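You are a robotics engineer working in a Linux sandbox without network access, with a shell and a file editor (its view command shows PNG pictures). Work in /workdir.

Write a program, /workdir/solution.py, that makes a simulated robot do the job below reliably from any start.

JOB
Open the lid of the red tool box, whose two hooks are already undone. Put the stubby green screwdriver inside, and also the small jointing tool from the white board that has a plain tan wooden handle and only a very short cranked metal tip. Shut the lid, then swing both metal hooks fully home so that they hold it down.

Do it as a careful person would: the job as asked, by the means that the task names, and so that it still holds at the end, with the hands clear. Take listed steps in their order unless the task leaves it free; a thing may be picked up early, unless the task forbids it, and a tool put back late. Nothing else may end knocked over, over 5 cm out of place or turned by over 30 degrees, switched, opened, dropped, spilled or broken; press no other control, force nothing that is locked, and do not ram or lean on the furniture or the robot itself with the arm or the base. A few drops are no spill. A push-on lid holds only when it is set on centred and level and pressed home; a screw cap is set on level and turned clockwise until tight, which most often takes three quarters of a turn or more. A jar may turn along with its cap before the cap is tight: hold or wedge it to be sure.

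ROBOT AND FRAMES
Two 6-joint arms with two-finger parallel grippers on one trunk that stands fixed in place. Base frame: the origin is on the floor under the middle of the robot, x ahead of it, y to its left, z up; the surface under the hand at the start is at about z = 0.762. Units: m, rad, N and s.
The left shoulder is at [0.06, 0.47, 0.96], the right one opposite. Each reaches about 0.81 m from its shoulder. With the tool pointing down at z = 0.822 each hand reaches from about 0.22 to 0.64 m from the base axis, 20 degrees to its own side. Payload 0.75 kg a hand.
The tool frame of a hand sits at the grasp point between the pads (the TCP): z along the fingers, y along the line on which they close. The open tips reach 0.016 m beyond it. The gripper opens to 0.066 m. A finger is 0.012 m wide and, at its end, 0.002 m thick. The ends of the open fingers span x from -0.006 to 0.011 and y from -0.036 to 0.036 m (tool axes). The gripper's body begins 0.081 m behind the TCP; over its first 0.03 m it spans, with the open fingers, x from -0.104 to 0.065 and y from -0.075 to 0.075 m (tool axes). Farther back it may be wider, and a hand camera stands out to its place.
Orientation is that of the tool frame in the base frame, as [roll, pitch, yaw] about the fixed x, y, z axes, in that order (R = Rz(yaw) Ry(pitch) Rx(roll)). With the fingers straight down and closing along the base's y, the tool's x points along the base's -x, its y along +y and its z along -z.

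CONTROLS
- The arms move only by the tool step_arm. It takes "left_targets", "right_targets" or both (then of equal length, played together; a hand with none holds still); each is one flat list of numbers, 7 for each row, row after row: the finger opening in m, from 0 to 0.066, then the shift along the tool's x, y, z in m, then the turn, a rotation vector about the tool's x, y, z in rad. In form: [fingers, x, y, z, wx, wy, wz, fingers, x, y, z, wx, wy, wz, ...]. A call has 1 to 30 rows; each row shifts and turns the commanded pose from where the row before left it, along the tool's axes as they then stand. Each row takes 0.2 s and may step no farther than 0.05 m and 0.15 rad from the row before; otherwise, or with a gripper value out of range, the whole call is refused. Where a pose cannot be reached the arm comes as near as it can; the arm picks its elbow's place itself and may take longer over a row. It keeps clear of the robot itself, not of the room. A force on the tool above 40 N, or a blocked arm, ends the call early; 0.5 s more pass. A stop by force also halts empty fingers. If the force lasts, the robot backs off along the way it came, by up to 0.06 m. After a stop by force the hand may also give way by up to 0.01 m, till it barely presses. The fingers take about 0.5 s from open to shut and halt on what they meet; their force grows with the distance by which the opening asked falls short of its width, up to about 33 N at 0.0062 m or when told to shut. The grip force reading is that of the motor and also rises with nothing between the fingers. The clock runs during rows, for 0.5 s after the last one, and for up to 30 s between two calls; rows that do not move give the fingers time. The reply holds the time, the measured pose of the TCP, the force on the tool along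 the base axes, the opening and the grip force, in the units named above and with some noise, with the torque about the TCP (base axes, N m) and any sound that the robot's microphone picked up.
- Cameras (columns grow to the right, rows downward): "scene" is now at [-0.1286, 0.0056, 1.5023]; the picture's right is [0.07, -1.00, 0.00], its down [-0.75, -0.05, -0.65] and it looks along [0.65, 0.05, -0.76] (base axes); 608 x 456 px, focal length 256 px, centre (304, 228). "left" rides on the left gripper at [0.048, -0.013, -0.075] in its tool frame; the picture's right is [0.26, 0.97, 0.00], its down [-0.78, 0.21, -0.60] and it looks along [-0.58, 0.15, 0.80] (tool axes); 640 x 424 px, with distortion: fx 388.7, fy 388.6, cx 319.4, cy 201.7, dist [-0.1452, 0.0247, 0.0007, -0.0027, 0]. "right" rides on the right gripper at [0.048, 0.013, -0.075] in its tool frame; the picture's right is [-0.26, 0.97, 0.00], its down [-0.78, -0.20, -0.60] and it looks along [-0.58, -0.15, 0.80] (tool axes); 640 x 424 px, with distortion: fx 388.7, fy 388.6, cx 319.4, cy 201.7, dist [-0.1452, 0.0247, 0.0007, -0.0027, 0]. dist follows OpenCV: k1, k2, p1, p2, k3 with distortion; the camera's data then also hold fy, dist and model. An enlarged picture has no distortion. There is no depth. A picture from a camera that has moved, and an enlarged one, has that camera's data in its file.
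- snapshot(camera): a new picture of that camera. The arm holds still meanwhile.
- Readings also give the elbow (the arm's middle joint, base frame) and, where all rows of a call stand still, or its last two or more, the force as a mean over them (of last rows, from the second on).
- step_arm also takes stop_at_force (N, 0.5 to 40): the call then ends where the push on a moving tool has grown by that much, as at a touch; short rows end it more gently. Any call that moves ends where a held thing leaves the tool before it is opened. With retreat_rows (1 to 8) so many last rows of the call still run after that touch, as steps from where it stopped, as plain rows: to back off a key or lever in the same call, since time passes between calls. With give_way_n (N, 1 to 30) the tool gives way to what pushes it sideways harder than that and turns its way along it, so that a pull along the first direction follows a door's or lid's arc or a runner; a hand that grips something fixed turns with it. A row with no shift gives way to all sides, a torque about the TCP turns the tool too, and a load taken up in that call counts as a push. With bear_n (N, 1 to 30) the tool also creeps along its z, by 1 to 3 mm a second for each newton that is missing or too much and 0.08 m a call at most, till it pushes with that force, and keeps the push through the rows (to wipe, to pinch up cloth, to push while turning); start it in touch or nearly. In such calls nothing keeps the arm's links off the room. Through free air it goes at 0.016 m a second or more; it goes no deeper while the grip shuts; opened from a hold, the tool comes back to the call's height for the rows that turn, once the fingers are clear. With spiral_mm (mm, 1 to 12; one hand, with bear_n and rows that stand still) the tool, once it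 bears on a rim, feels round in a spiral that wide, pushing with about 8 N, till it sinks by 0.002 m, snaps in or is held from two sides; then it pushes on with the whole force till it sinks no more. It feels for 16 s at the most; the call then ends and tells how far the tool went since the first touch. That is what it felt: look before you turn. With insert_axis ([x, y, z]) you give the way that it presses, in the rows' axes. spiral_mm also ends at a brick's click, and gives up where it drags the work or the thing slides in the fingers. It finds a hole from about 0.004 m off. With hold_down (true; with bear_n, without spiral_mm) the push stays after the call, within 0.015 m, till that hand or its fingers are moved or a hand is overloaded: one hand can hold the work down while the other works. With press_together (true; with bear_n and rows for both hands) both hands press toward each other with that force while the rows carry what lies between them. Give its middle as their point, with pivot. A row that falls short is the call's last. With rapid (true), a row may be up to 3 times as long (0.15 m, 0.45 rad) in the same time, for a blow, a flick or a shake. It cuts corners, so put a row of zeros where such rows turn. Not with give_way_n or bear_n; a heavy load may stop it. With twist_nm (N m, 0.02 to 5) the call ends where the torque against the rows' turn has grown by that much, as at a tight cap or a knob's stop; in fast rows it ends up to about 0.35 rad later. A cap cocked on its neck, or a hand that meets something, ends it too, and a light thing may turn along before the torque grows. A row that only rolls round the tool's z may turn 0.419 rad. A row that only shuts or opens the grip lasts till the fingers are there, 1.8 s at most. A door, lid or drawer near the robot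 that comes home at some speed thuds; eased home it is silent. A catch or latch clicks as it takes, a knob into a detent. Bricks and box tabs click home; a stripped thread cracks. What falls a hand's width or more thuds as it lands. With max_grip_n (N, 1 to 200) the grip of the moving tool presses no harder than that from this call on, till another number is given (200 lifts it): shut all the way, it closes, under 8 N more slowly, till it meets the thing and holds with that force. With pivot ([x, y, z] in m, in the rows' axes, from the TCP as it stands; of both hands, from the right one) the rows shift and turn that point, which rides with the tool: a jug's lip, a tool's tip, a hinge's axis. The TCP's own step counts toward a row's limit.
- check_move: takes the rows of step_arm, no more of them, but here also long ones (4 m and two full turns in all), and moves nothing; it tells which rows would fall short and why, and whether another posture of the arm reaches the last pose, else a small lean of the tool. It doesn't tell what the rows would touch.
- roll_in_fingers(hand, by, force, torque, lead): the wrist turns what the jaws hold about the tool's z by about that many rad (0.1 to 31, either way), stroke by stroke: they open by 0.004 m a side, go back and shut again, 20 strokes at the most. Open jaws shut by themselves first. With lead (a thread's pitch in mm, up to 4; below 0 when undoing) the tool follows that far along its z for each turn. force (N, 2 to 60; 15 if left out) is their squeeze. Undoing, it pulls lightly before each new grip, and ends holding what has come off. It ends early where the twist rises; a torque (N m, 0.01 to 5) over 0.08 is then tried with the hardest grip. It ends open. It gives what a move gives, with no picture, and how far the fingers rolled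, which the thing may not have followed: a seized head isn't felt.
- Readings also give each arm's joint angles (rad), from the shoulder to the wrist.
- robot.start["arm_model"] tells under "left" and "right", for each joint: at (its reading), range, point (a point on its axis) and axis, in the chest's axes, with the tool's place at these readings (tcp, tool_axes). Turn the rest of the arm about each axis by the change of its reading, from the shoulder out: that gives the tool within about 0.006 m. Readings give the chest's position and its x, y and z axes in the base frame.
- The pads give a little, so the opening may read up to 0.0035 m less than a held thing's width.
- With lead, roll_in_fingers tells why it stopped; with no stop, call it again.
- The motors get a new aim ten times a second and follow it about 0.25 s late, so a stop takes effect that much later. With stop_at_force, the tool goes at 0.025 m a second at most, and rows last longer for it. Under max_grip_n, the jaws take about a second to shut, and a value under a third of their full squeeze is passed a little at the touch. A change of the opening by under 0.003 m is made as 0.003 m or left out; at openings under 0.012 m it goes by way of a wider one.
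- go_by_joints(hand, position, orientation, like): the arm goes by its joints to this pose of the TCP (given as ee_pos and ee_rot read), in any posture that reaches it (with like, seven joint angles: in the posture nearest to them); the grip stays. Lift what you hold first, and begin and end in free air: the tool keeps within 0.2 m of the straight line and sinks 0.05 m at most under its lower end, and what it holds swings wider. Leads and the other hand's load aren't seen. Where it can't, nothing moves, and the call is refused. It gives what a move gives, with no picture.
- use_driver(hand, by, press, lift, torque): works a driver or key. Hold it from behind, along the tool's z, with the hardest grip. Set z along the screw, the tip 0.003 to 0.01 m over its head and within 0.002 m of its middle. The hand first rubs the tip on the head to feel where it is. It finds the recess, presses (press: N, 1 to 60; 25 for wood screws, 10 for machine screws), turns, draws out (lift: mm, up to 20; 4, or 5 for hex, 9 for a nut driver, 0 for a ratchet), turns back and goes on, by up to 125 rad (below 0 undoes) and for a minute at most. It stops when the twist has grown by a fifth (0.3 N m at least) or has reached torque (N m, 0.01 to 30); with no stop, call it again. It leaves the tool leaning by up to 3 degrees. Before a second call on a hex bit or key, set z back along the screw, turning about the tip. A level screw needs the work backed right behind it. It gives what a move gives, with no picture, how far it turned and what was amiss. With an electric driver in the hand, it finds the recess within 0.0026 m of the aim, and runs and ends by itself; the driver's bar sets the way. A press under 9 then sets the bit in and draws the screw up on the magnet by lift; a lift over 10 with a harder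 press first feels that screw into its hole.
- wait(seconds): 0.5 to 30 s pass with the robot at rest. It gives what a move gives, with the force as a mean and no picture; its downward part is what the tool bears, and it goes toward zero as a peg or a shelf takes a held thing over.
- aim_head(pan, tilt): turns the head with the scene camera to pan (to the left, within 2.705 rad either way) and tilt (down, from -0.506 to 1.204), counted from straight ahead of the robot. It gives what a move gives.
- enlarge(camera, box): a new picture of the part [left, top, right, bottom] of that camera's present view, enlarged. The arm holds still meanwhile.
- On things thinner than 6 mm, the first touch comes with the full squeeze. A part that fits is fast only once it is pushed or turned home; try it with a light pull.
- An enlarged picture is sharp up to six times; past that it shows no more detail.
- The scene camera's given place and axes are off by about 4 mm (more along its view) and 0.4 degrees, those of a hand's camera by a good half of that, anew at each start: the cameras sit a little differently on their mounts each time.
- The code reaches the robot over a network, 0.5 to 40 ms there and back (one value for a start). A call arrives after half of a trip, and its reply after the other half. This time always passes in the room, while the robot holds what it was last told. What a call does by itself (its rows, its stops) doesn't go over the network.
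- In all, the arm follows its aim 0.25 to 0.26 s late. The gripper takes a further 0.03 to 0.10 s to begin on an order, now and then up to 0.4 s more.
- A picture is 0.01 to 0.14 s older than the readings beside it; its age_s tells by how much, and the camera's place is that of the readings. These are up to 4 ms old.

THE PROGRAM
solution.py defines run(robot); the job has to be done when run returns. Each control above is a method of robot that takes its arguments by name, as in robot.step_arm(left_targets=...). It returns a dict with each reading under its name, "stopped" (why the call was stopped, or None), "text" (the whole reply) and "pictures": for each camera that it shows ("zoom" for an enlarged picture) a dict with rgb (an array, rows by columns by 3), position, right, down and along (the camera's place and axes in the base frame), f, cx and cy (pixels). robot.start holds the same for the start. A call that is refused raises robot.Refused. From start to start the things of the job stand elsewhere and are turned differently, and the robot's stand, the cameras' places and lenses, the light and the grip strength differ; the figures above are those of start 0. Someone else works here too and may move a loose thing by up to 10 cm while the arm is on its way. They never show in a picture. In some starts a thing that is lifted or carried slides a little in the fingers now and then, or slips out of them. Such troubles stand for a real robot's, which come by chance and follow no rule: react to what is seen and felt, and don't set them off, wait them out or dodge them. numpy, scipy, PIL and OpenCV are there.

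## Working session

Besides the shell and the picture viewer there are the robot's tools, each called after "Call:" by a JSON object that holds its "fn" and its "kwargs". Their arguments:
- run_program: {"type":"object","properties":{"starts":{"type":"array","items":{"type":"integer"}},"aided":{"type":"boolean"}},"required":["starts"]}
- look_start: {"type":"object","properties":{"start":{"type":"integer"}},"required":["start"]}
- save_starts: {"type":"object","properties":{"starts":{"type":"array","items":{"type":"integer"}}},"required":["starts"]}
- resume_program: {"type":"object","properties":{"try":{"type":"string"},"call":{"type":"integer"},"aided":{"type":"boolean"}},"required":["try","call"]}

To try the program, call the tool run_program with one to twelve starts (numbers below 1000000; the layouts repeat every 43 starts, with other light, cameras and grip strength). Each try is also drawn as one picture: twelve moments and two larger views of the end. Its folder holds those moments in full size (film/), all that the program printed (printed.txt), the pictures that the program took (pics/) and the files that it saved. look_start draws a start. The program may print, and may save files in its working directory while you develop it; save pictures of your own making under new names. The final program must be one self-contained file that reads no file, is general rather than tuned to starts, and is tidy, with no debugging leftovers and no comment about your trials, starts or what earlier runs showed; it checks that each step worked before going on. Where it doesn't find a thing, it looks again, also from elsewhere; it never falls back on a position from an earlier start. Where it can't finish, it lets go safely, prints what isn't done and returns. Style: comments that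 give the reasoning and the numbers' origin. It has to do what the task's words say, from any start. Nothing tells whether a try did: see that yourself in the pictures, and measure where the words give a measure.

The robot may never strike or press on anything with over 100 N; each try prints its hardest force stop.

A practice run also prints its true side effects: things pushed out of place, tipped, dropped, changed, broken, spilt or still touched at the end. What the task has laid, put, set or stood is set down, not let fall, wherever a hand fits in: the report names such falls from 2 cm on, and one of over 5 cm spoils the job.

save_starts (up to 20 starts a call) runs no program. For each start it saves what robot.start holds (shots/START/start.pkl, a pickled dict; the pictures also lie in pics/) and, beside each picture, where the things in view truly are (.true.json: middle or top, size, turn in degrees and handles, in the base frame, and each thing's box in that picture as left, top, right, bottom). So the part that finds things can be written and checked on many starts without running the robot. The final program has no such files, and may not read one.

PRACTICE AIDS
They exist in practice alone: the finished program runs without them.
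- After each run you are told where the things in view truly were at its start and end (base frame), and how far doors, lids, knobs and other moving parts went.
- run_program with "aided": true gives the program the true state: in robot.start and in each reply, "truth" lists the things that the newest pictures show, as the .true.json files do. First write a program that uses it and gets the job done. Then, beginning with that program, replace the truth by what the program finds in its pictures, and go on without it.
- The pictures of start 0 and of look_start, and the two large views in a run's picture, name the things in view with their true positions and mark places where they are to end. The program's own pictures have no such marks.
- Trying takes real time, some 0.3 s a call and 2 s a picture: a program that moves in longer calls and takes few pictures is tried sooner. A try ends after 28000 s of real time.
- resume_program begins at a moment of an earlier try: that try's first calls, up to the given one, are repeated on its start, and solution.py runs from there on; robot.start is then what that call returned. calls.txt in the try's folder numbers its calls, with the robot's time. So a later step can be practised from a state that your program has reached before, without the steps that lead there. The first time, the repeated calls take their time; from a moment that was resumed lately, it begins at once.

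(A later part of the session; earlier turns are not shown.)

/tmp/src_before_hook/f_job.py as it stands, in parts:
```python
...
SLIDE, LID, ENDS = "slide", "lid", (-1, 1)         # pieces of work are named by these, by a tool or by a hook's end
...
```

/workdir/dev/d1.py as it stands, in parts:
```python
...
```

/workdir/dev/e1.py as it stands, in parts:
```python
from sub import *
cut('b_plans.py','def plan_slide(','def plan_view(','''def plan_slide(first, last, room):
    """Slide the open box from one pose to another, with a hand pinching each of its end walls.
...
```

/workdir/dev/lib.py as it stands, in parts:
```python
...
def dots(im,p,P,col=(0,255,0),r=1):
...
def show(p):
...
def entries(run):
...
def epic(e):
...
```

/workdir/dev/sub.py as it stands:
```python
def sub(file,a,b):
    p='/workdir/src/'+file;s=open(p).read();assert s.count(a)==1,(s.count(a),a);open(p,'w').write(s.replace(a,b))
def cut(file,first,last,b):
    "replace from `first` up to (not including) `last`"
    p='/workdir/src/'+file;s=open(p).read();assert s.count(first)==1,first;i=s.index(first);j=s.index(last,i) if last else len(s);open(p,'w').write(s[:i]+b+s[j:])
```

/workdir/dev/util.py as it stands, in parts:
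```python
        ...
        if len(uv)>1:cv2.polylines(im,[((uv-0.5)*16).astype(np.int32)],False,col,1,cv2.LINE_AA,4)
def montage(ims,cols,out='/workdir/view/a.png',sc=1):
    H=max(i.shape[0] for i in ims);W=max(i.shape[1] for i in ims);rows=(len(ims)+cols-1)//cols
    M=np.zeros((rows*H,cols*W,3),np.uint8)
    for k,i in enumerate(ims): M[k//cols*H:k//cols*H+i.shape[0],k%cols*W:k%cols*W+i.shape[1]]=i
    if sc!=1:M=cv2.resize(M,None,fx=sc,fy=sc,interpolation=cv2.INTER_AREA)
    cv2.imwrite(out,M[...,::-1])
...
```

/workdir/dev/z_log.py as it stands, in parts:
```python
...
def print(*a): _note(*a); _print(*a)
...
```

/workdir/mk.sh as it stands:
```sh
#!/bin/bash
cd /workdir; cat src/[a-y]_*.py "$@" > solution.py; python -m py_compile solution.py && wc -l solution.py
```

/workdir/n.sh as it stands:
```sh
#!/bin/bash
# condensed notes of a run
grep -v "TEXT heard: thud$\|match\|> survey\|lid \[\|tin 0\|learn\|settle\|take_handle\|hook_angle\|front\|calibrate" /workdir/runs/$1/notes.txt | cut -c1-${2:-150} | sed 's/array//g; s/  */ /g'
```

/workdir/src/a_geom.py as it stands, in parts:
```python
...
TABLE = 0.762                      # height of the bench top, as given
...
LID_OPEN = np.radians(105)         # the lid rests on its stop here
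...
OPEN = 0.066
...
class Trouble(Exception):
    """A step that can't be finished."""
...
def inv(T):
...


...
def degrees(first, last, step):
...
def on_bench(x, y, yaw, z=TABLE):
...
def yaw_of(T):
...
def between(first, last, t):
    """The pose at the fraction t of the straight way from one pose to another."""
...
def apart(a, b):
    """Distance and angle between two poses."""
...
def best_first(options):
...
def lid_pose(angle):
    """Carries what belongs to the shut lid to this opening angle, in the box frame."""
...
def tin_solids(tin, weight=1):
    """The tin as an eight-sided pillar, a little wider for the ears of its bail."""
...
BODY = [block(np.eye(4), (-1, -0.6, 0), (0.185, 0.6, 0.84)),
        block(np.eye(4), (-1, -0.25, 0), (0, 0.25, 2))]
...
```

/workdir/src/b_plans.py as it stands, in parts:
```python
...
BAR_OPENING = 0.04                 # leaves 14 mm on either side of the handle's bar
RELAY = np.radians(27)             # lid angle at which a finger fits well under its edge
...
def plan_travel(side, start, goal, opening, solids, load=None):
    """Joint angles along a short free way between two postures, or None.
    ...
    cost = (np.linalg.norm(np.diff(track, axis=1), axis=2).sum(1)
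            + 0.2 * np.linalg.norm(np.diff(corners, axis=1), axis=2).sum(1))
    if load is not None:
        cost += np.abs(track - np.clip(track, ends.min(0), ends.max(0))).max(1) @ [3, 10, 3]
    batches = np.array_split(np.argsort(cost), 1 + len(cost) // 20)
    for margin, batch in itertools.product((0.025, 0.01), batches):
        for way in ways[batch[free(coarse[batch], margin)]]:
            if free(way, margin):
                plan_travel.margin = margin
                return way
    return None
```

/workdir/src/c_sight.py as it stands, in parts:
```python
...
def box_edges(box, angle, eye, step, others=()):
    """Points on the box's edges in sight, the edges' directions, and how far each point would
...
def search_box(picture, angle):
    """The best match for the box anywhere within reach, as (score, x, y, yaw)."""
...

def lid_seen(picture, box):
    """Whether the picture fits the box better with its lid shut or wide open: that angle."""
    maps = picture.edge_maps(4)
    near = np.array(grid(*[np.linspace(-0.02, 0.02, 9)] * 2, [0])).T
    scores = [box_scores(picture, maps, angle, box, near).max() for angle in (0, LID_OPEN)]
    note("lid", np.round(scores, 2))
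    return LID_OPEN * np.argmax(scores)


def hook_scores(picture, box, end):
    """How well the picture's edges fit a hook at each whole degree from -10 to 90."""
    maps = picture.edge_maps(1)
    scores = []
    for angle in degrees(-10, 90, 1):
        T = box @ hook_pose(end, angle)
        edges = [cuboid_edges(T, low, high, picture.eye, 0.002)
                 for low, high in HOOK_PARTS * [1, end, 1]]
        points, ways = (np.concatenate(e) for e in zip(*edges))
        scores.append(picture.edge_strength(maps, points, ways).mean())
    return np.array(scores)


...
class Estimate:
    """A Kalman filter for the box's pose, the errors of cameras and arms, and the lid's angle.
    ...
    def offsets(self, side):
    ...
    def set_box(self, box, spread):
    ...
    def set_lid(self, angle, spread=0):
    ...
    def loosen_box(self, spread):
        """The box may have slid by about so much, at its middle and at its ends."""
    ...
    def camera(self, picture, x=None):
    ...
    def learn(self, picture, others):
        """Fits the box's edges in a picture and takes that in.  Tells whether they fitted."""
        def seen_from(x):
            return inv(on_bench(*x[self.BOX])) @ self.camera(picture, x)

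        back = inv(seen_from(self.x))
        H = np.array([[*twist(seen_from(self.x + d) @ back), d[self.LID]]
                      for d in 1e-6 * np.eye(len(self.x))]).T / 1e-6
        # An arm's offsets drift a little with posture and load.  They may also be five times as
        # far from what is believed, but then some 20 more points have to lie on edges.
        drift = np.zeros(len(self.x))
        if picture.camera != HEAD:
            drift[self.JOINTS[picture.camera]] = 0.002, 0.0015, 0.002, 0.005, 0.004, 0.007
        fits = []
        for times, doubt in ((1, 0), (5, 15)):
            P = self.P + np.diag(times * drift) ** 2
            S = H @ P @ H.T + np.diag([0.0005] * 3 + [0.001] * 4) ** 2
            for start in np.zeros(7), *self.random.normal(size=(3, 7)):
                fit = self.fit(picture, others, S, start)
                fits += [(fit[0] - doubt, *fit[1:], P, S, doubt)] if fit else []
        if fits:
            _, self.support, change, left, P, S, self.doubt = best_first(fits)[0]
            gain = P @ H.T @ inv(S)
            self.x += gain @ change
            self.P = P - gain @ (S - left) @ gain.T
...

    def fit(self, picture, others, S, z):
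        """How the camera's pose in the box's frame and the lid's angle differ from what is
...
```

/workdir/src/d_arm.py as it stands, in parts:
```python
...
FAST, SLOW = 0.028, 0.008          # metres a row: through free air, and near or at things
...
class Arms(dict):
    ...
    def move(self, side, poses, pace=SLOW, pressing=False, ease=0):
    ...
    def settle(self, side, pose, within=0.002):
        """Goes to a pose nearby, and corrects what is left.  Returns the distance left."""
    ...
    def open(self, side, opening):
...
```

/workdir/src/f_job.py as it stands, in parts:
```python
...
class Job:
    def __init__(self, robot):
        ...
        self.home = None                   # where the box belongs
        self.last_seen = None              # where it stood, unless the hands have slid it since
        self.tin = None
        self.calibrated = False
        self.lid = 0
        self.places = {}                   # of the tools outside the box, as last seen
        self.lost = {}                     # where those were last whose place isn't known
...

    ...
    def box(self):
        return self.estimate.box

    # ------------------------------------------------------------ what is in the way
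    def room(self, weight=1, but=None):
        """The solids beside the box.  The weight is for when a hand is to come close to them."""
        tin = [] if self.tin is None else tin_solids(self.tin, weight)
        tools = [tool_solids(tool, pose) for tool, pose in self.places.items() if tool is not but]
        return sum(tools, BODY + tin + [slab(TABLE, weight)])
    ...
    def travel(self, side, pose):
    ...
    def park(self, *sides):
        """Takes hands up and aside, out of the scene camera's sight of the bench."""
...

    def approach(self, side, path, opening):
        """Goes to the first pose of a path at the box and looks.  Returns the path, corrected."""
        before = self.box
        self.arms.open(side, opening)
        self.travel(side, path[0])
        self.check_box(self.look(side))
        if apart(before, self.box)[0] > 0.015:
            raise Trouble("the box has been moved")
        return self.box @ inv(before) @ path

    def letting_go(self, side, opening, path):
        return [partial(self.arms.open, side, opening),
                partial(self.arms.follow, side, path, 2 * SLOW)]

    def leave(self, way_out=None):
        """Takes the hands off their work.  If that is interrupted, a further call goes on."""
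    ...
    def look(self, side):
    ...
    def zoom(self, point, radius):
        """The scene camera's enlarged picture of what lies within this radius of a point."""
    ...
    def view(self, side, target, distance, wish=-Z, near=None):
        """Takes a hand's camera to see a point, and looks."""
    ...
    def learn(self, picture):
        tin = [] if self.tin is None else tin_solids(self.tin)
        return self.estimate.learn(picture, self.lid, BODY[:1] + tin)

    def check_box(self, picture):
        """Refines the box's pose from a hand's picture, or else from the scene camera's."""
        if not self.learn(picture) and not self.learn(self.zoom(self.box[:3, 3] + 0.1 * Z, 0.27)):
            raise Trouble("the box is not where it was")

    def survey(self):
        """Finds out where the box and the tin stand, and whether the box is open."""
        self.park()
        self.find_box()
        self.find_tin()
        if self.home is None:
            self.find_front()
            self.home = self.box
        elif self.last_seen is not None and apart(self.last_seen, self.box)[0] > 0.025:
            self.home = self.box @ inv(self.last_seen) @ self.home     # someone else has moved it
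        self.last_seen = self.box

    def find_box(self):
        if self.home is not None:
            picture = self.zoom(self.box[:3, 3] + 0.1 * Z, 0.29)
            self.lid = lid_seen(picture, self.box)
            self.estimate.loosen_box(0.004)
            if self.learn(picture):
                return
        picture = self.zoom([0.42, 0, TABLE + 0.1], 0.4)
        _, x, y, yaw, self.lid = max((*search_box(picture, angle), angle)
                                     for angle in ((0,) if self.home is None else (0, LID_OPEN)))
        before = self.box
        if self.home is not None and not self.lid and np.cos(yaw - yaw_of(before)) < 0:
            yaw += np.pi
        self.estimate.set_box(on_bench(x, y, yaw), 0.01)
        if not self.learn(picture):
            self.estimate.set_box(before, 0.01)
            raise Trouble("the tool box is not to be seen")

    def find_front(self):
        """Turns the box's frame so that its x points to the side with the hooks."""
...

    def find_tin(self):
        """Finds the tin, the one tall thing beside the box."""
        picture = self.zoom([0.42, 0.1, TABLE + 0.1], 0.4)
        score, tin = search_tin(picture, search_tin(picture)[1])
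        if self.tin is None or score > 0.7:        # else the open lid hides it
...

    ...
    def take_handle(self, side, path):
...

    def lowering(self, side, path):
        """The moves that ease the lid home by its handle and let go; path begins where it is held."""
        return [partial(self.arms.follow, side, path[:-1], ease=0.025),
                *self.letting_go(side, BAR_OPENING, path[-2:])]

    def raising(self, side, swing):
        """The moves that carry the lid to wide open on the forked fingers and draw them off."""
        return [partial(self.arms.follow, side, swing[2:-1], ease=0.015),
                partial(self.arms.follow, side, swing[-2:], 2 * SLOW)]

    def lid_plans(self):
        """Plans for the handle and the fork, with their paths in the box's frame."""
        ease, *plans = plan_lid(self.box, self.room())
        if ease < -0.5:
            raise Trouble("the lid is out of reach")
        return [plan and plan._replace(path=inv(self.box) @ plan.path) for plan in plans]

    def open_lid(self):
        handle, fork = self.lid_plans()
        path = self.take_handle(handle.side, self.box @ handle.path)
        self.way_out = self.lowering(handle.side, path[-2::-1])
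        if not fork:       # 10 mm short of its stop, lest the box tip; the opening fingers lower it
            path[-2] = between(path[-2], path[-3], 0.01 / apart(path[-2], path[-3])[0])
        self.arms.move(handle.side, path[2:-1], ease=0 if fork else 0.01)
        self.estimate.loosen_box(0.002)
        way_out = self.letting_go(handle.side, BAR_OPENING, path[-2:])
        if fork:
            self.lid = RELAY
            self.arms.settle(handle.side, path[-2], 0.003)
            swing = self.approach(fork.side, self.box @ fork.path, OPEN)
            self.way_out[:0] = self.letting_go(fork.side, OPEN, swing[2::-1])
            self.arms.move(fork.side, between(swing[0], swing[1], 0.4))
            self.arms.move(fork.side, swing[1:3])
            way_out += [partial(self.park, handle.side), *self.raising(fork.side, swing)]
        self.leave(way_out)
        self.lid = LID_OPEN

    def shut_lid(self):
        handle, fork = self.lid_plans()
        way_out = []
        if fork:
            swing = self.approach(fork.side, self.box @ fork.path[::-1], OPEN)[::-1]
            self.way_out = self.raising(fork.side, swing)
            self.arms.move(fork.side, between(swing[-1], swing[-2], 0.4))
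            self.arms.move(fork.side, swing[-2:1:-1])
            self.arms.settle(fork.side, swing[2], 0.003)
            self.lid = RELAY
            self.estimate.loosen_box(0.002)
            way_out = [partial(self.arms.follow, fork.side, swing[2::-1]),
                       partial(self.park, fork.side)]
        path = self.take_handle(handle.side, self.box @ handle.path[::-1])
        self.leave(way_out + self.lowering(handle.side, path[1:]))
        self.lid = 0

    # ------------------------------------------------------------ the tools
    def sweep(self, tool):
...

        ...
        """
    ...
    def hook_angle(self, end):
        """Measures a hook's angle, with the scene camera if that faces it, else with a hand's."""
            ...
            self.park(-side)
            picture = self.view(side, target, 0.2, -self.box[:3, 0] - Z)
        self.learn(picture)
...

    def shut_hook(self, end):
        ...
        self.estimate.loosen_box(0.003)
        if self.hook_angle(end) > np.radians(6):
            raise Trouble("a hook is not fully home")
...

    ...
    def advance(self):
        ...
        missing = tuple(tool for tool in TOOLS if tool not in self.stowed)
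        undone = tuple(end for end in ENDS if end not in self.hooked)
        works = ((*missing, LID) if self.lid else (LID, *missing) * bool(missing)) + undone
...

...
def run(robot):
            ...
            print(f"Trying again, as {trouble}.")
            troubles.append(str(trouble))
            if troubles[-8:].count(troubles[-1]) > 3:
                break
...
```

```bash
cd /workdir/dev; python - <<'E'
from sub import *
sub('b_plans.py','''                plan_travel.margin = margin
''','')
cut('c_sight.py','def lid_seen(','def hook_scores(','')
f='f_job.py'
sub(f,'''        self.lid = 0
        self.places''','''        self.places''')
sub(f,'''        return self.estimate.box

''','''        return self.estimate.box

    @property
    def lid(self):
        return self.estimate.lid

''')
cut(f,'    def approach(self','    def letting_go(','''    def approach(self, side, path, opening):
        """Goes to the first pose of a path at the box and looks.  Returns the path, corrected.

        Where the lid's angle proves different, the path's first three poses go with the lid.
        """
        box, lid = self.box, self.lid
        self.arms.open(side, opening)
        self.travel(side, path[0])
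        self.check_box(self.look(side))
        if apart(box, self.box)[0] > 0.025:
            raise Trouble("the box has been moved")
        swung = lid_pose((self.lid - lid) * (np.arange(len(path)) < 3))
        return self.box @ swung @ inv(box) @ path

''')
sub(f,'self.estimate.learn(picture, self.lid, BODY[:1] + tin)','self.estimate.learn(picture, BODY[:1] + tin)')
cut(f,'    def survey(self):','    def find_front(self):','''    def survey(self):
        """Finds out where the box and the tin stand, and whether the box is open."""
        self.park()
        picture = self.zoom([0.42, 0, TABLE + 0.1], 0.42)
        self.find_tin(picture)
        self.find_box(picture)
        if self.home is None:
            self.find_front()
            self.home = self.box
        elif self.last_seen is not None and apart(self.last_seen, self.box)[0] > 0.05:
            self.home = self.box @ inv(self.last_seen) @ self.home     # someone else has moved it
        self.last_seen = self.box

    def find_box(self, picture):
        """Searches the whole bench each time: near a wrong place the long edges may fit as well."""
        angles = [0] if self.home is None else [0, LID_OPEN]
        found = [(*search_box(picture, angle), angle) for angle in angles]
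        note("lid", np.round([f[0] for f in found], 2))
        _, x, y, yaw, angle = max(found, key=lambda match: match[0] + 0.05 * (match[-1] == self.lid))
        if not angle and self.home is not None:    # shut, the box looks alike from front and back
            yaw += np.pi * (np.cos(yaw - yaw_of(self.home)) < 0)
        far, turned = apart(self.box, on_bench(x, y, yaw))
        if far > 0.012 or turned > 0.07:
            self.estimate.set_box(on_bench(x, y, yaw), 0.01)
        self.estimate.loosen_box(0.004)
        self.estimate.set_lid(angle)
        if not self.learn(self.zoom(self.box[:3, 3] + 0.1 * Z, 0.29)):
            raise Trouble("the tool box is not to be seen")

''')
cut(f,'    def find_tin(self):','        score, tin','''    def find_tin(self, picture):
        """Finds the tin, the one tall thing beside the box."""
''')
cut(f,'    def lowering(self','    def lid_plans(','''    def lowering(self, side, path):
        """The moves that ease the lid home by its handle and let go; path begins where it is held."""
        return [partial(self.arms.follow, side, path[:-1], ease=0.025),
                partial(self.estimate.set_lid, 0), *self.letting_go(side, BAR_OPENING, path[-2:])]

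    def raising(self, side, swing):
        """The moves that carry the lid to wide open on the forked fingers and draw them off."""
        return [partial(self.arms.follow, side, swing[2:-1], ease=0.015),
                partial(self.estimate.set_lid, LID_OPEN),
                partial(self.arms.follow, side, swing[-2:], 2 * SLOW)]

    def relay(self, taker):
        """Makes ready for the other hand to take the lid over.

        Under the lid's weight the box slides some millimetres, and the lid stands a few degrees
        off.  Should the handing over fail, that hand has to be gone before the lid goes back.
        """
        self.estimate.set_lid(RELAY - 0.02, 0.04)
        self.estimate.loosen_box(0.006)
        self.way_out.insert(0, partial(self.park, taker))

''')
cut(f,'    def open_lid(self):','    # ------------------------------------------------------------ the tools','''    def open_lid(self):
        handle, fork = self.lid_plans()
        path = self.take_handle(handle.side, self.box @ handle.path)
        self.way_out = self.lowering(handle.side, path[-2::-1])
        if not fork:       # 10 mm short of its stop, lest the box tip; the opening fingers lower it
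            path[-2] = between(path[-2], path[-3], 0.01 / apart(path[-2], path[-3])[0])
        self.arms.move(handle.side, path[2:-1], ease=0 if fork else 0.01)
        way_out = self.letting_go(handle.side, BAR_OPENING, path[-2:])
        if fork:
            self.arms.settle(handle.side, path[-2], 0.003)
            self.relay(fork.side)
            swing = self.approach(fork.side, self.box @ fork.path, OPEN)
            self.way_out[:0] = self.letting_go(fork.side, OPEN, swing[2::-1])
            self.arms.move(fork.side, between(swing[0], swing[1], 0.4))
            self.arms.move(fork.side, swing[1:3])
            way_out += [partial(self.park, handle.side), *self.raising(fork.side, swing)]
        else:
            self.estimate.set_lid(LID_OPEN)
        self.leave(way_out)

    def shut_lid(self):
        handle, fork = self.lid_plans()
        way_out = []
        if fork:
            swing = self.approach(fork.side, self.box @ fork.path[::-1], OPEN)[::-1]
            self.way_out = self.raising(fork.side, swing)
            self.arms.move(fork.side, between(swing[-1], swing[-2], 0.4))
            self.arms.move(fork.side, swing[-2:1:-1])
            self.arms.settle(fork.side, swing[2], 0.003)
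            self.relay(handle.side)
            way_out = [partial(self.arms.follow, fork.side, swing[2::-1]),
                       partial(self.park, fork.side)]
        path = self.take_handle(handle.side, self.box @ handle.path[::-1])
        self.leave(way_out + self.lowering(handle.side, path[1:]))

''')
sub(f,'self.estimate.set_lid(RELAY - 0.02, 0.04)','self.estimate.set_lid(RELAY, 0.045)')
sub(f,'''        self.learn(picture)
        scores = hook_scores(picture, self.box, end)''','''        self.check_box(picture)
        scores = hook_scores(picture, self.box, end)''')
sub(f,'''            picture = self.view(side, target, 0.2, -self.box[:3, 0] - Z)''','''            aside = (0, 0.6, -0.6)[(self.pushes[end] - 1) % 3]     # a second look is from elsewhere
            picture = self.view(side, target, 0.2, self.box[:3, :3] @ [-1, aside, -1])''')
sub(f,'if self.hook_angle(end) > np.radians(6):','if abs(self.hook_angle(end)) > np.radians(6):')
sub(f,'undone = tuple(end for end in ENDS if end not in self.hooked)','undone = tuple(end for end in sorted(ENDS, key=self.pushes.get) if end not in self.hooked)')
sub(f,'''            troubles.append(str(trouble))
''','''            troubles.append("halted" if isinstance(trouble, Halted) else str(trouble))
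''')
sub('c_sight.py','''            _, self.support, change, left, P, S, self.doubt = best_first(fits)[0]''','''            _, self.support, change, left, P, S = best_first(fits)[0]''')
sub('c_sight.py','*fit[1:], P, S, doubt)]','*fit[1:], P, S)]')
E
grep -n "self.lid =" ../src/*.py; cd ..; ./mk.sh dev/z_log.py
```

```text
2052 solution.py
```

```bash
cd /workdir/dev; python - <<'E'
from sub import *
f='f_job.py'
sub(f,'''            raise Trouble("the box has been moved")
''','''            raise Trouble("the box has been moved")
        self.last_seen = None
''')
sub(f,'''        self.last_seen = None
        try:''','''        try:''')
sub(f,'self.box)[0] > 0.05:\n            self.home','self.box)[0] > 0.015:\n            self.home')
sub(f,'unless the hands have slid it since','unless a hand has been at it since')
E
cd ..; ./mk.sh dev/z_log.py
```

```text
2052 solution.py
```

Call:
{"fn": "run_program", "kwargs": {"starts": [173,174,175,193,181,183,184,188], "aided": true}}

```text
start 173: the program ran to its end; ended at 455 s after 181 calls; force stops 0; side effects: none; picture: runs/028_start173/film.png
truly, at the start (base frame, m): tool box lid middle [0.354, -0.129, 0.915], turned to -0.0 degrees (shut 0.0, open 105.0); stubby screwdriver middle [0.38, 0.21, 0.939], turned -90.0 degrees; tool box middle [0.354, -0.129, 0.822], turned 90.0 degrees; short jointer middle [0.674, -0.433, 0.792], turned 67.0 degrees; left tool box hook middle [0.457, -0.272, 0.869], turned to 50.3 degrees (shut 0.0, open 80.0); lid middle [0.38, 0.21, 0.921], turned -90.0 degrees; emulsion tin middle [0.38, 0.21, 0.84], turned -90.0 degrees; tan rag middle [0.563, -0.213, 0.765], its own corners [[0.588, -0.122, 0.769], [0.509, -0.244, 0.763], [0.59, -0.302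, 0.767], [0.51, -0.182, 0.763]], 62% lying open
truly, at the end (base frame, m): tool box lid middle [0.314, -0.145, 0.915], turned to -0.0 degrees (shut 0.0, open 105.0); tool box middle [0.314, -0.145, 0.822], turned 78.0 degrees; right tool box hook middle [0.442, -0.051, 0.889], turned to 0.0 degrees (shut 0.0, open 80.0); left tool box hook middle [0.39, -0.284, 0.889], turned to 0.0 degrees (shut 0.0, open 80.0); lid middle [0.38, 0.21, 0.921], turned -90.0 degrees
truly, parts that move: tool box lid turns from 0 (shut) to 105 (open) degrees: -0 at the start, -0 to 105 on the way, -0 at the end; left tool box hook turns from 0 (shut) to 80 (open) degrees: 50.3 at the start, -0 to 53.6 on the way, 0 at the end; right tool box hook turns from 0 (shut) to 80 (open) degrees: 50.6 at the start, -0 to 54.4 on the way, 0 at the end
Trying again, as a hook is not fully home.
Trying again, as a hook is not fully home.
Both tools are in the box; the lid is shut and both hooks are home.

start 174: the program ran to its end; ended at 380 s after 152 calls; force stops 0; side effects: none; picture: runs/028_start174/film.png
truly, at the start (base frame, m): tool box lid middle [0.448, 0.042, 0.916], turned to -0.0 degrees (shut 0.0, open 105.0); stubby screwdriver middle [0.38, 0.41, 0.939], turned -90.0 degrees; tool box middle [0.449, 0.042, 0.822], turned -89.0 degrees; short jointer middle [0.674, -0.233, 0.792], turned 67.0 degrees; right tool box hook middle [0.347, -0.103, 0.869], turned to 50.2 degrees (shut 0.0, open 80.0); left tool box hook middle [0.341, 0.183, 0.869], turned to 50.9 degrees (shut 0.0, open 80.0); lid middle [0.38, 0.41, 0.921], turned -90.0 degrees; emulsion tin middle [0.38, 0.41, 0.84], turned -90.0 degrees
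truly, at the end (base frame, m): tool box lid middle [0.463, 0.026, 0.916], turned to -0.0 degrees (shut 0.0, open 105.0); tool box middle [0.464, 0.026, 0.822], turned -86.0 degrees; right tool box hook middle [0.367, -0.1, 0.889], turned to 0.0 degrees (shut 0.0, open 80.0); left tool box hook middle [0.351, 0.138, 0.889], turned to 0.0 degrees (shut 0.0, open 80.0); lid middle [0.38, 0.41, 0.921], turned -90.0 degrees; emulsion tin middle [0.38, 0.41, 0.84], turned -90.0 degrees
truly, parts that move: tool box lid turns from 0 (shut) to 105 (open) degrees: -0 at the start, -0 to 105 on the way, -0 at the end; right tool box hook turns from 0 (shut) to 80 (open) degrees: 50.2 at the start, -0 to 52.1 on the way, 0 at the end; left tool box hook turns from 0 (shut) to 80 (open) degrees: 50.9 at the start, -0 to 52.7 on the way, 0 at the end
Both tools are in the box; the lid is shut and both hooks are home.

start 175: the program ran to its end; ended at 414 s after 168 calls; force stops 0; side effects: none; picture: runs/028_start175/film.png
truly, at the start (base frame, m): tool box lid middle [0.38, -0.142, 0.915], turned to -0.0 degrees (shut 0.0, open 105.0); stubby screwdriver middle [0.38, 0.26, 0.939], turned -90.0 degrees; tool box middle [0.38, -0.142, 0.822], turned -84.0 degrees; short jointer middle [0.674, -0.383, 0.792], turned 67.0 degrees; right tool box hook middle [0.29, -0.294, 0.869], turned to 50.3 degrees (shut 0.0, open 80.0); left tool box hook middle [0.262, -0.01, 0.869], turned to 50.3 degrees (shut 0.0, open 80.0); lid middle [0.38, 0.26, 0.921], turned -90.0 degrees; emulsion tin middle [0.38, 0.26, 0.84], turned -90.0 degrees
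truly, at the end (base frame, m): tool box lid middle [0.389, -0.136, 0.915], turned to -0.0 degrees (shut 0.0, open 105.0); tool box middle [0.389, -0.136, 0.822], turned -85.0 degrees; right tool box hook middle [0.296, -0.264, 0.889], turned to 0.0 degrees (shut 0.0, open 80.0); left tool box hook middle [0.275, -0.027, 0.889], turned to 0.0 degrees (shut 0.0, open 80.0); lid middle [0.38, 0.26, 0.921], turned -90.0 degrees
truly, parts that move: tool box lid turns from 0 (shut) to 105 (open) degrees: -0 at the start, -0 to 105 on the way, -0 at the end; right tool box hook turns from 0 (shut) to 80 (open) degrees: 50.3 at the start, -0 to 51.9 on the way, 0 at the end; left tool box hook turns from 0 (shut) to 80 (open) degrees: 50.3 at the start, -0 to 51.8 on the way, 0 at the end; safety drawer slides from 0 (shut) to 330 (open) mm: 0 at the start, 0 to 0 on the way, 0 at the end
Both tools are in the box; the lid is shut and both hooks are home.

start 193: the program ran to its end; ended at 527 s after 198 calls; force stops 0; side effects: none; picture: runs/028_start193/film.png
truly, at the start (base frame, m): tool box lid middle [0.412, -0.232, 0.915], turned to -0.0 degrees (shut 0.0, open 105.0); stubby screwdriver middle [0.38, 0.11, 0.939], turned -90.0 degrees; tool box middle [0.412, -0.232, 0.822], turned 69.0 degrees; short jointer middle [0.674, -0.533, 0.792], turned 67.0 degrees; lid middle [0.38, 0.11, 0.921], turned -90.0 degrees
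truly, at the end (base frame, m): tool box lid middle [0.386, -0.232, 0.915], turned to -0.0 degrees (shut 0.0, open 105.0); tool box middle [0.386, -0.232, 0.822], turned 86.0 degrees; right tool box hook middle [0.498, -0.121, 0.889], turned to 0.0 degrees (shut 0.0, open 80.0); left tool box hook middle [0.481, -0.358, 0.889], turned to 0.0 degrees (shut 0.0, open 80.0); plywood spot board middle [0.36, 0.76, 0.773], turned -90.0 degrees
truly, parts that move: tool box lid turns from 0 (shut) to 105 (open) degrees: -0 at the start, -0 to 105 on the way, -0 at the end; right tool box hook turns from 0 (shut) to 80 (open) degrees: 50.3 at the start, -0 to 51.4 on the way, 0 at the end; left tool box hook turns from 0 (shut) to 80 (open) degrees: 50.5 at the start, -0 to 51.4 on the way, 0 at the end
Trying again, as stopped in row 5 (right hand): the held thing left the tool; the commanded pose is now the measured one.
Trying again, as the jointer is not where it was.
Both tools are in the box; the lid is shut and both hooks are home.

start 181: the program ran to its end; ended at 384 s after 152 calls; force stops 0; side effects: none; picture: runs/028_start181/film.png
truly, at the start (base frame, m): tool box lid middle [0.356, -0.088, 0.915], turned to -0.0 degrees (shut 0.0, open 105.0); stubby screwdriver middle [0.38, 0.31, 0.939], turned -90.0 degrees; tool box middle [0.356, -0.088, 0.822], turned -96.0 degrees; short jointer middle [0.674, -0.333, 0.792], turned 67.0 degrees; right tool box hook middle [0.237, -0.219, 0.869], turned to 50.3 degrees (shut 0.0, open 80.0); left tool box hook middle [0.267, 0.065, 0.869], turned to 50.3 degrees (shut 0.0, open 80.0); lid middle [0.38, 0.31, 0.921], turned -90.0 degrees; emulsion tin middle [0.38, 0.31,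 0.84], turned -90.0 degrees; tan rag middle [0.563, -0.114, 0.765], its own corners [[0.588, -0.022, 0.769], [0.509, -0.144, 0.763], [0.59, -0.202, 0.767], [0.51, -0.082, 0.763]], 62% lying open
truly, at the end (base frame, m): tool box lid middle [0.37, -0.078, 0.915], turned to -0.0 degrees (shut 0.0, open 105.0); tool box middle [0.37, -0.078, 0.822], turned -97.0 degrees; right tool box hook middle [0.251, -0.182, 0.889], turned to 0.0 degrees (shut 0.0, open 80.0); left tool box hook middle [0.282, 0.054, 0.889], turned to 0.0 degrees (shut 0.0, open 80.0); lid middle [0.38, 0.31, 0.921], turned -90.0 degrees; emulsion tin middle [0.38, 0.31, 0.84], turned -90.0 degrees
truly, parts that move: tool box lid turns from 0 (shut) to 105 (open) degrees: -0 at the start, -0 to 105 on the way, -0 at the end; right tool box hook turns from 0 (shut) to 80 (open) degrees: 50.3 at the start, -0 to 51.9 on the way, 0 at the end; left tool box hook turns from 0 (shut) to 80 (open) degrees: 50.3 at the start, -0 to 51.9 on the way, 0 at the end; safety drawer slides from 0 (shut) to 330 (open) mm: 0 at the start, 0 to 0 on the way, 0 at the end
Both tools are in the box; the lid is shut and both hooks are home.

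start 183: the program ran to its end; ended at 378 s after 150 calls; force stops 0; side effects: none; picture: runs/028_start183/film.png
truly, at the start (base frame, m): tool box lid middle [0.384, 0.049, 0.915], turned to -0.0 degrees (shut 0.0, open 105.0); stubby screwdriver middle [0.38, 0.41, 0.939], turned -90.0 degrees; tool box middle [0.384, 0.049, 0.822], turned -78.0 degrees; short jointer middle [0.674, -0.233, 0.792], turned 67.0 degrees; right tool box hook middle [0.312, -0.113, 0.869], turned to 50.3 degrees (shut 0.0, open 80.0); left tool box hook middle [0.252, 0.166, 0.869], turned to 50.3 degrees (shut 0.0, open 80.0); lid middle [0.38, 0.41, 0.921], turned -90.0 degrees; emulsion tin middle [0.38, 0.41, 0.84], turned -90.0 degrees
truly, at the end (base frame, m): tool box lid middle [0.392, 0.05, 0.915], turned to -0.0 degrees (shut 0.0, open 105.0); tool box middle [0.392, 0.05, 0.822], turned -78.0 degrees; right tool box hook middle [0.315, -0.088, 0.889], turned to 0.0 degrees (shut 0.0, open 80.0); left tool box hook middle [0.265, 0.144, 0.889], turned to 0.0 degrees (shut 0.0, open 80.0); lid middle [0.38, 0.41, 0.921], turned -90.0 degrees; emulsion tin middle [0.38, 0.41, 0.84], turned -90.0 degrees
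truly, parts that move: tool box lid turns from 0 (shut) to 105 (open) degrees: -0 at the start, -0 to 105 on the way, -0 at the end; right tool box hook turns from 0 (shut) to 80 (open) degrees: 50.3 at the start, -0 to 51.8 on the way, 0 at the end; left tool box hook turns from 0 (shut) to 80 (open) degrees: 50.3 at the start, -0 to 51.8 on the way, 0 at the end; safety drawer slides from 0 (shut) to 330 (open) mm: 0 at the start, 0 to 0 on the way, 0 at the end
Both tools are in the box; the lid is shut and both hooks are home.

start 184: the program ran to its end; ended at 337 s after 133 calls; force stops 0; side effects: none; picture: runs/028_start184/film.png
truly, at the start (base frame, m): tool box lid middle [0.406, -0.103, 0.915], turned to -0.0 degrees (shut 0.0, open 105.0); stubby screwdriver middle [0.38, 0.31, 0.939], turned -90.0 degrees; tool box middle [0.407, -0.103, 0.822], turned -115.0 degrees; short jointer middle [0.674, -0.333, 0.792], turned 67.0 degrees; right tool box hook middle [0.252, -0.189, 0.869], turned to 50.4 degrees (shut 0.0, open 80.0); left tool box hook middle [0.372, 0.07, 0.869], turned to 50.2 degrees (shut 0.0, open 80.0); lid middle [0.38, 0.31, 0.921], turned -90.0 degrees; emulsion tin middle [0.38, 0.31, 0.84], turned -90.0 degrees
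truly, at the end (base frame, m): tool box lid middle [0.413, -0.102, 0.915], turned to -0.0 degrees (shut 0.0, open 105.0); tool box middle [0.413, -0.102, 0.822], turned -115.0 degrees; right tool box hook middle [0.268, -0.166, 0.889], turned to 0.0 degrees (shut 0.0, open 80.0); left tool box hook middle [0.369, 0.05, 0.889], turned to 0.0 degrees (shut 0.0, open 80.0); lid middle [0.38, 0.31, 0.921], turned -90.0 degrees; emulsion tin middle [0.38, 0.31, 0.84], turned -90.0 degrees
truly, parts that move: tool box lid turns from 0 (shut) to 105 (open) degrees: -0 at the start, -0 to 105 on the way, -0 at the end; right tool box hook turns from 0 (shut) to 80 (open) degrees: 50.4 at the start, -0 to 51.2 on the way, 0 at the end; left tool box hook turns from 0 (shut) to 80 (open) degrees: 50.2 at the start, -0 to 50.9 on the way, 0 at the end; safety drawer slides from 0 (shut) to 330 (open) mm: 0 at the start, 0 to 0 on the way, 0 at the end
Both tools are in the box; the lid is shut and both hooks are home.

start 188: the program ran to its end; ended at 402 s after 168 calls; force stops 0; side effects: none; picture: runs/028_start188/film.png
truly, at the start (base frame, m): tool box lid middle [0.393, -0.154, 0.915], turned to -0.0 degrees (shut 0.0, open 105.0); stubby screwdriver middle [0.38, 0.26, 0.939], turned -90.0 degrees; tool box middle [0.393, -0.154, 0.822], turned -61.0 degrees; short jointer middle [0.674, -0.383, 0.792], turned 67.0 degrees; right tool box hook middle [0.371, -0.33, 0.87], turned to 50.0 degrees (shut 0.0, open 80.0); left tool box hook middle [0.232, -0.08, 0.869], turned to 50.8 degrees (shut 0.0, open 80.0); lid middle [0.38, 0.26, 0.921], turned -90.0 degrees; emulsion tin middle [0.38, 0.26, 0.84], turned -90.0 degrees
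truly, at the end (base frame, m): tool box lid middle [0.394, -0.154, 0.915], turned to -0.0 degrees (shut 0.0, open 105.0); tool box middle [0.394, -0.153, 0.822], turned -62.0 degrees; right tool box hook middle [0.359, -0.308, 0.889], turned to 0.0 degrees (shut 0.0, open 80.0); left tool box hook middle [0.245, -0.098, 0.889], turned to 0.0 degrees (shut 0.0, open 80.0); lid middle [0.38, 0.26, 0.921], turned -90.0 degrees
truly, parts that move: tool box lid turns from 0 (shut) to 105 (open) degrees: -0 at the start, -0 to 105 on the way, -0 at the end; right tool box hook turns from 0 (shut) to 80 (open) degrees: 50 at the start, -0 to 51.8 on the way, 0 at the end; left tool box hook turns from 0 (shut) to 80 (open) degrees: 50.8 at the start, -0 to 52.5 on the way, 0 at the end; safety drawer slides from 0 (shut) to 330 (open) mm: 0 at the start, 0 to 0 on the way, 0 at the end
Both tools are in the box; the lid is shut and both hooks are home.
```

```bash
cd /workdir; python dev/d1.py 028; grep -v "match\|spot\|confirm\|tin 0" runs/028_start173/notes.txt | sed 's/array//g; s/  */ /g' | awk '/shut_hook/,0' | head -70 | cut -c1-150; ./n.sh 028_start193 130 | awk '/pick jointer/,/shut_lid/' | head -40
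```

```text
028_start173 L1 take(-19,-6,1) take(-41,-23,-14) take(-41,-19,-13) shut_hook(-40,-16,-12)
028_start174 L2 take(11,-5,2) put(11,-12,2) take(14,-14,3) shut_hook(15,-19,4) shut_hook(15,-16,3)
028_start175 L3 take(3,2,-1) take(9,7,-1) shut_hook(10,0,0) shut_hook(9,6,-1)
028_start181 L9 take(7,3,0) take(13,7,-1) shut_hook(14,10,-1)
028_start183 L11 take(5,-1,1) shut_hook(9,-3,1) shut_hook(8,1,0)
028_start184 L12 take(4,0,1) shut_hook(4,-4,1) shut_hook(6,1,0)
028_start188 L16 shut_hook(3,-2,0) shut_hook(1,1,-1)
028_start193 L21 take(-6,3,0) slide_box(-28,7,18) take(-29,4,18) shut_hook(-26,0,17)
[132] > shut_hook -1
[134] learn 1 True [ 0.62 238. 2.01] box [ 0.304 -0.147] -13.1 (([-8.8, 1.2]), 'lid', -0.0)
[136] settle 1 2.3
[138] hook pressed [ 1.291 2.091 -1.786]
[139] > hook_angle -1
[141] learn 1 True [ 0.86 257. 2.25] box [ 0.307 -0.147] -12.1 (([-7.3, -2.4]), 'lid', -0.0)
[141] hook -1 0.43 0.2 -2
[141] > survey
[143] lid [1. 0.82]
[144] learn 0 True [ 0.62 301. 1.21] box [ 0.304 -0.143] -11.8 (([-9.6, 1.6]), 'lid', -0.0)
[144] > shut_hook 1
[147] learn -1 True [ 0.64 198. 4.1 ] box [ 0.306 -0.143] -12.4 (([-7.9, 1.6]), 'lid', -0.0)
[149] settle -1 1.0
[151] hook pressed [ 0.989 -8.11 4.193]
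[152] > hook_angle 1
[154] learn -1 True [ 0.67 423. 3.04] box [ 0.308 -0.145] -13.7 (([-5.9, -0.5]), 'lid', -0.0)
[154] hook 1 0.41 0.26 46
[154] Trying again, as a hook is not fully home.
[154] > survey
[156] lid [1.01 0.82]
[157] learn 0 True [ 0.64 304. 1.44] box [ 0.306 -0.143] -12.4 (([-7.6, 1.6]), 'lid', -0.0)
[157] > shut_hook 1
[159] learn -1 True [ 0.92 202. 3.24] box [ 0.307 -0.144] -12.8 (([-6.6, 1.3]), 'lid', -0.0)
[161] settle -1 1.2
[163] hook pressed [ -2.577 -11.313 0.121]
[164] > hook_angle 1
[166] learn -1 True [ 0.86 272. 3.42] box [ 0.304 -0.145] -14.4 (([-10. , -0.1]), 'lid', -0.0)
[166] hook 1 0.48 0.34 50
[166] Trying again, as a hook is not fully home.
[166] > survey
[168] lid [1.01 0.82]
[169] learn 0 True [ 0.67 298. 1.73] box [ 0.307 -0.144] -12.6 (([-6.8, 1.1]), 'lid', -0.0)
[169] > shut_hook 1
[171] learn -1 True [ 0.87 130. 1.65] box [ 0.307 -0.144] -12.8 (([-6.5, 1. ]), 'lid', -0.0)
[173] settle -1 1.9
[175] hook pressed [ 2.03 -8.061 6.111]
[176] > hook_angle 1
[178] learn -1 True [ 0.64 405. 1.99] box [ 0.309 -0.148] -13.4 (([-4.7, -2.8]), 'lid', -0.0)
[178] hook 1 0.49 0.28 -1
[178] > survey
[180] lid [1.01 0.82]
[181] learn 0 True [ 0.68 304. 1.04] box [ 0.308 -0.144] -12.9 (([-5.5, 0.5]), 'lid', -0.0)
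[181] Both tools are in the box; the lid is shut and both hooks are home.
[181] cpu 107
[115] > pick jointer
[117] spot 0.7 [ 0.646 -0.538 0.793 1.091 0. ] [10.2 -1.5 0.3]
[119] spot 0.52 [ 0.647 -0.539 0.793 1.1 0. ] [-0.9 -1.8 0.3]
[120] truth short jointer [0.674, -0.533, 0.792] -> [0.699, -0.516, 0.792] 67.0
[121] spot 0.29 [ 0.646 -0.535 0.793 1.264 0. ] [ 3.4 2.3 -0.4]
[121] Trying again, as the jointer is not where it was.
[125] > find jointer
[128] confirm 0.72 [ 0.671 -0.522 0.793 1.098 0. ] 0.7962 64.0
[131] room 4 3 False
[131] > stow jointer
[131] > pick jointer
[133] spot 0.66 [ 0.671 -0.52 0.793 1.095 0. ] [ 1. 0.7 -0.1]
[135] spot 0.52 [ 0.675 -0.521 0.793 1.098 0. ] [ 1.3 -3.4 0.6]
[137] spot 0.48 [ 0.673 -0.522 0.793 1.089 0. ] [-2.2 0.7 -0.1]
[141] lower [ 0.1 -0.1 3.6]
[143] truth short jointer [0.699, -0.516, 0.792] -> [0.704, -0.524, 0.792] 49.0
[143] grip jointer 0.0237
[144] truth short jointer [0.704, -0.524, 0.792] -> [0.705, -0.521, 0.855] 49.0
[144] > put
[145] truth short jointer [0.705, -0.521, 0.855] -> [0.357, -0.251, 0.933] 108.0
[148] truth short jointer [0.354, -0.25, 0.935] -> [0.356, -0.249, 0.788] 107.0
[148] lower [0.1 0.7 1.2]
[150] truth short jointer [0.356, -0.249, 0.788] -> [0.356, -0.25, 0.778] 108.0
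[154] inside 0.79 [ 0.338 -0.276 0.778 1.805 0. ]
[157] room 3 5 False
[157] > shut_lid
```

```bash
cd /workdir; grep -v "match\|spot\|confirm\|tin 0\|truth s" runs/028_start173/notes.txt | sed 's/array//g; s/  */ /g' > /tmp/n; awk '/open_lid/,/room/' /tmp/n | cut -c1-150;  awk '/shut_lid/,/shut_hook/' /tmp/n | cut -c1-150; sed -n 40,54p runs/028_start173/calls.txt | xargs;  sed -n 116,130p runs/028_start173/calls.txt | xargs; ls runs/028_start173/pics | wc -l;  ls runs/028_start173/pics | sed -n 1,40p | xargs
```

```text
[30] > open_lid
[30] > take_handle -1
[33] learn -1 True [ 0.5 110. 2.62] box [ 0.341 -0.129] -0.9 (([-12.9, 0.3]), 'lid', -0.0)
[35] settle -1 1.3
[36] truth tool box [0.354, -0.129, 0.822] -> [0.348, -0.127, 0.822] 90.0
[37] truth tool box [0.348, -0.127, 0.822] -> [0.336, -0.13, 0.822] 91.0
[40] settle -1 5.3
[42] learn 1 True [ 0.65 570. 2.87] box [ 0.338 -0.127] 0.8 (([3.4, 8.5]), 'lid', 34.0)
[44] truth tool box [0.336, -0.135, 0.824] -> [0.323, -0.147, 0.824] 81.0
[48] truth tool box [0.322, -0.146, 0.822] -> [0.314, -0.15, 0.822] 78.0
[50] > survey
[52] lid [0.84 1.14]
[53] learn 0 True [ 0.75 452. 2.68] box [ 0.302 -0.152] -13.6 (([-11.2, 0.3]), 'lid', 105.0)
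[53] room 5 9 False
[111] > shut_lid
[113] learn 1 True [ 0.51 269. 3.16] box [ 0.305 -0.15 ] -13.3 (([-7.7, 1.8]), 'lid', 105.0)
[118] settle 1 0.8
[118] > take_handle -1
[121] learn -1 True [ 0.88 32. 0.18] box [ 0.306 -0.15 ] -13.6 (([-7.4, 1.8]), 'lid', 27.6)
[123] settle -1 1.2
[129] > survey
[131] lid [1. 0.81]
[132] learn 0 True [ 0.63 301. 0.95] box [ 0.303 -0.147] -13.2 (([-9.6, 1.1]), 'lid', -0.0)
[132] > shut_hook -1
40 104.4 s step_arm 41 108.0 s step_arm 42 108.0 s snapshot 43 110.2 s step_arm 44 112.5 s step_arm 45 113.5 s step_arm 46 115.0 s step_arm 47 120.8 s step_arm 48 126.3 s step_arm 49 131.8 s step_arm 50 133.2 s step_arm 51 137.2 s step_arm 52 137.2 s enlarge 53 142.9 s enlarge 54 151.2 s step_arm
116 287.6 s step_arm 117 292.8 s step_arm 118 293.9 s step_arm 119 294.8 s step_arm 120 300.8 s step_arm 121 300.9 s snapshot 122 302.8 s step_arm 123 304.1 s step_arm 124 305.7 s step_arm 125 308.4 s step_arm 126 311.8 s step_arm 127 316.6 s step_arm 128 317.5 s step_arm 129 319.1 s step_arm 130 324.7 s step_arm
120
000_left.json 000_left.png 000_right.json 000_right.png 000_scene.json 000_scene.png 004_zoom.json 004_zoom.png 005_zoom.json 005_zoom.png 006_zoom.json 006_zoom.png 010_left.json 010_left.png 012_left.json 012_left.png 016_right.json 016_right.png 019_right.json 019_right.png 021_zoom.json 021_zoom.png 023_zoom.json 023_zoom.png 025_zoom.json 025_zoom.png 028_left.json 028_left.png 031_zoom.json 031_zoom.png 032_zoom.json 032_zoom.png 034_zoom.json 034_zoom.png 035_zoom.json 035_zoom.png 038_right.json 038_right.png 041_zoom.json 041_zoom.png
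```

```bash
cd /workdir/dev; cat > r2.py <<'E'
from lib import *
ims=[];R={}
for run,call in eval(sys.argv[1]):
    L=R[run]=R.get(run) or entries(run);i=[e['call'] for e in L].index(call);e=L[i];n=L[i+1]
    E=Estimate();E.x=e['x'].copy();E.P=e['P'].copy();p=epic(e);post=p.pose;p.pose=E.camera(p);im=show(p);o=BODY[:1]+tin_solids(e['tin'])
    dots(im,p,box_edges(E.box,E.lid,p.eye,0.008,o)[0],(255,255,0))
    print(E.learn(p,o),np.round(E.support,2),np.degrees(E.lid).round(1),E.x[:3],np.degrees(E.offsets(e['camera'])).round(1),'run',np.degrees(n['x'][E.JOINTS[e['camera']]]).round(1),apart(post,p.pose))
    dots(im,p,box_edges(E.box,E.lid,p.eye,0.008,o)[0]);ims.append(im)
cv2.imwrite('/workdir/view/a.png',np.vstack([np.hstack(ims[:2]),np.hstack(ims[2:])])[...,::-1])
E
grep "learn" ../runs/028_start173/notes.txt | head -12 | cut -c1-130| sed 's/array//g; s/  */ /g'; OMP_NUM_THREADS=1 python r2.py "(('028_start173',7),('028_start173',9),('028_start173',33),('028_start173',42))"
```

```text
[4] learn 0 True [ 0.55 359. 1.6 ] box [ 0.342 -0.134] -1.2 (([-11.9, -4.6]), 'lid', -0.0)
[5] learn 0 True [ 0.67 442. 1.7 ] box [ 0.343 -0.136] 179.1 (([-11.5, -6.6]), 'lid', -0.0)
[7] learn -1 True [ 0.64 309. 1.65] box [ 0.341 -0.13 ] -0.7 (([-12.6, -1.4]), 'lid', -0.0)
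[9] learn -1 True [ 0.57 228. 2.05] box [ 0.34 -0.13] -0.6 (([-13.7, -1.3]), 'lid', -0.0)
[12] learn 1 True [ 0.77 216. 1.14] box [ 0.341 -0.13 ] -0.6 (([-13.1, -0.5]), 'lid', -0.0)
[14] learn 1 True [ 0.69 158. 2.14] box [ 0.341 -0.128] -0.8 (([-12.9, 0.7]), 'lid', -0.0)
[17] learn 0 True [ 0.59 356. 0.46] box [ 0.341 -0.128] -0.8 (([-13.1, 0.6]), 'lid', -0.0)
[23] learn 0 True [ 0.6 356. 0.4] box [ 0.341 -0.128] -0.8 (([-13.2, 0.6]), 'lid', -0.0)
[30] learn 0 True [ 0.6 356. 0.45] box [ 0.341 -0.129] -0.8 (([-13.2, 0.5]), 'lid', -0.0)
[33] learn -1 True [ 0.5 110. 2.62] box [ 0.341 -0.129] -0.9 (([-12.9, 0.3]), 'lid', -0.0)
[42] learn 1 True [ 0.65 570. 2.87] box [ 0.338 -0.127] 0.8 (([3.4, 8.5]), 'lid', 34.0)
[53] learn 0 True [ 0.75 452. 2.68] box [ 0.302 -0.152] -13.6 (([-11.2, 0.3]), 'lid', 105.0)
True [  0.64 309.     1.65] 0.0 [ 0.341 -0.13  -0.012] [ 0.4  0.  -0.3  0.7 -0.7 -1.6] run [ 0.4  0.  -0.3  0.7 -0.7 -1.6] (np.float64(5.223715015949547e-05), np.float64(0.00022839609572471156))
True [  0.57 227.     2.05] 0.0 [ 0.34  -0.13  -0.011] [-0.  -0.3 -0.8  2.  -1.2 -3.1] run [-0.  -0.3 -0.8  2.  -1.2 -3.1] (np.float64(3.942883379675057e-05), np.float64(7.556152653260538e-05))
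True [  0.47 105.     1.99] 0.0 [ 0.341 -0.128 -0.014] [ 0.1  0.  -0.2  1.5  0.5 -2.6] run [ 0.3 -0.5 -0.3  1.   1.5 -2.1] (np.float64(0.00674736338553248), np.float64(0.01020650986890422))
True [  0.76 507.     3.2 ] 32.7 [ 0.34  -0.132  0.012] [ 0.6  0.2 -0.2 -0.1 -1.3  2.3] run [ 0.3 -0.1 -0.4 -0.  -0.6  2.7] (np.float64(0.005258666067301296), np.float64(0.0029869293971911334))
```

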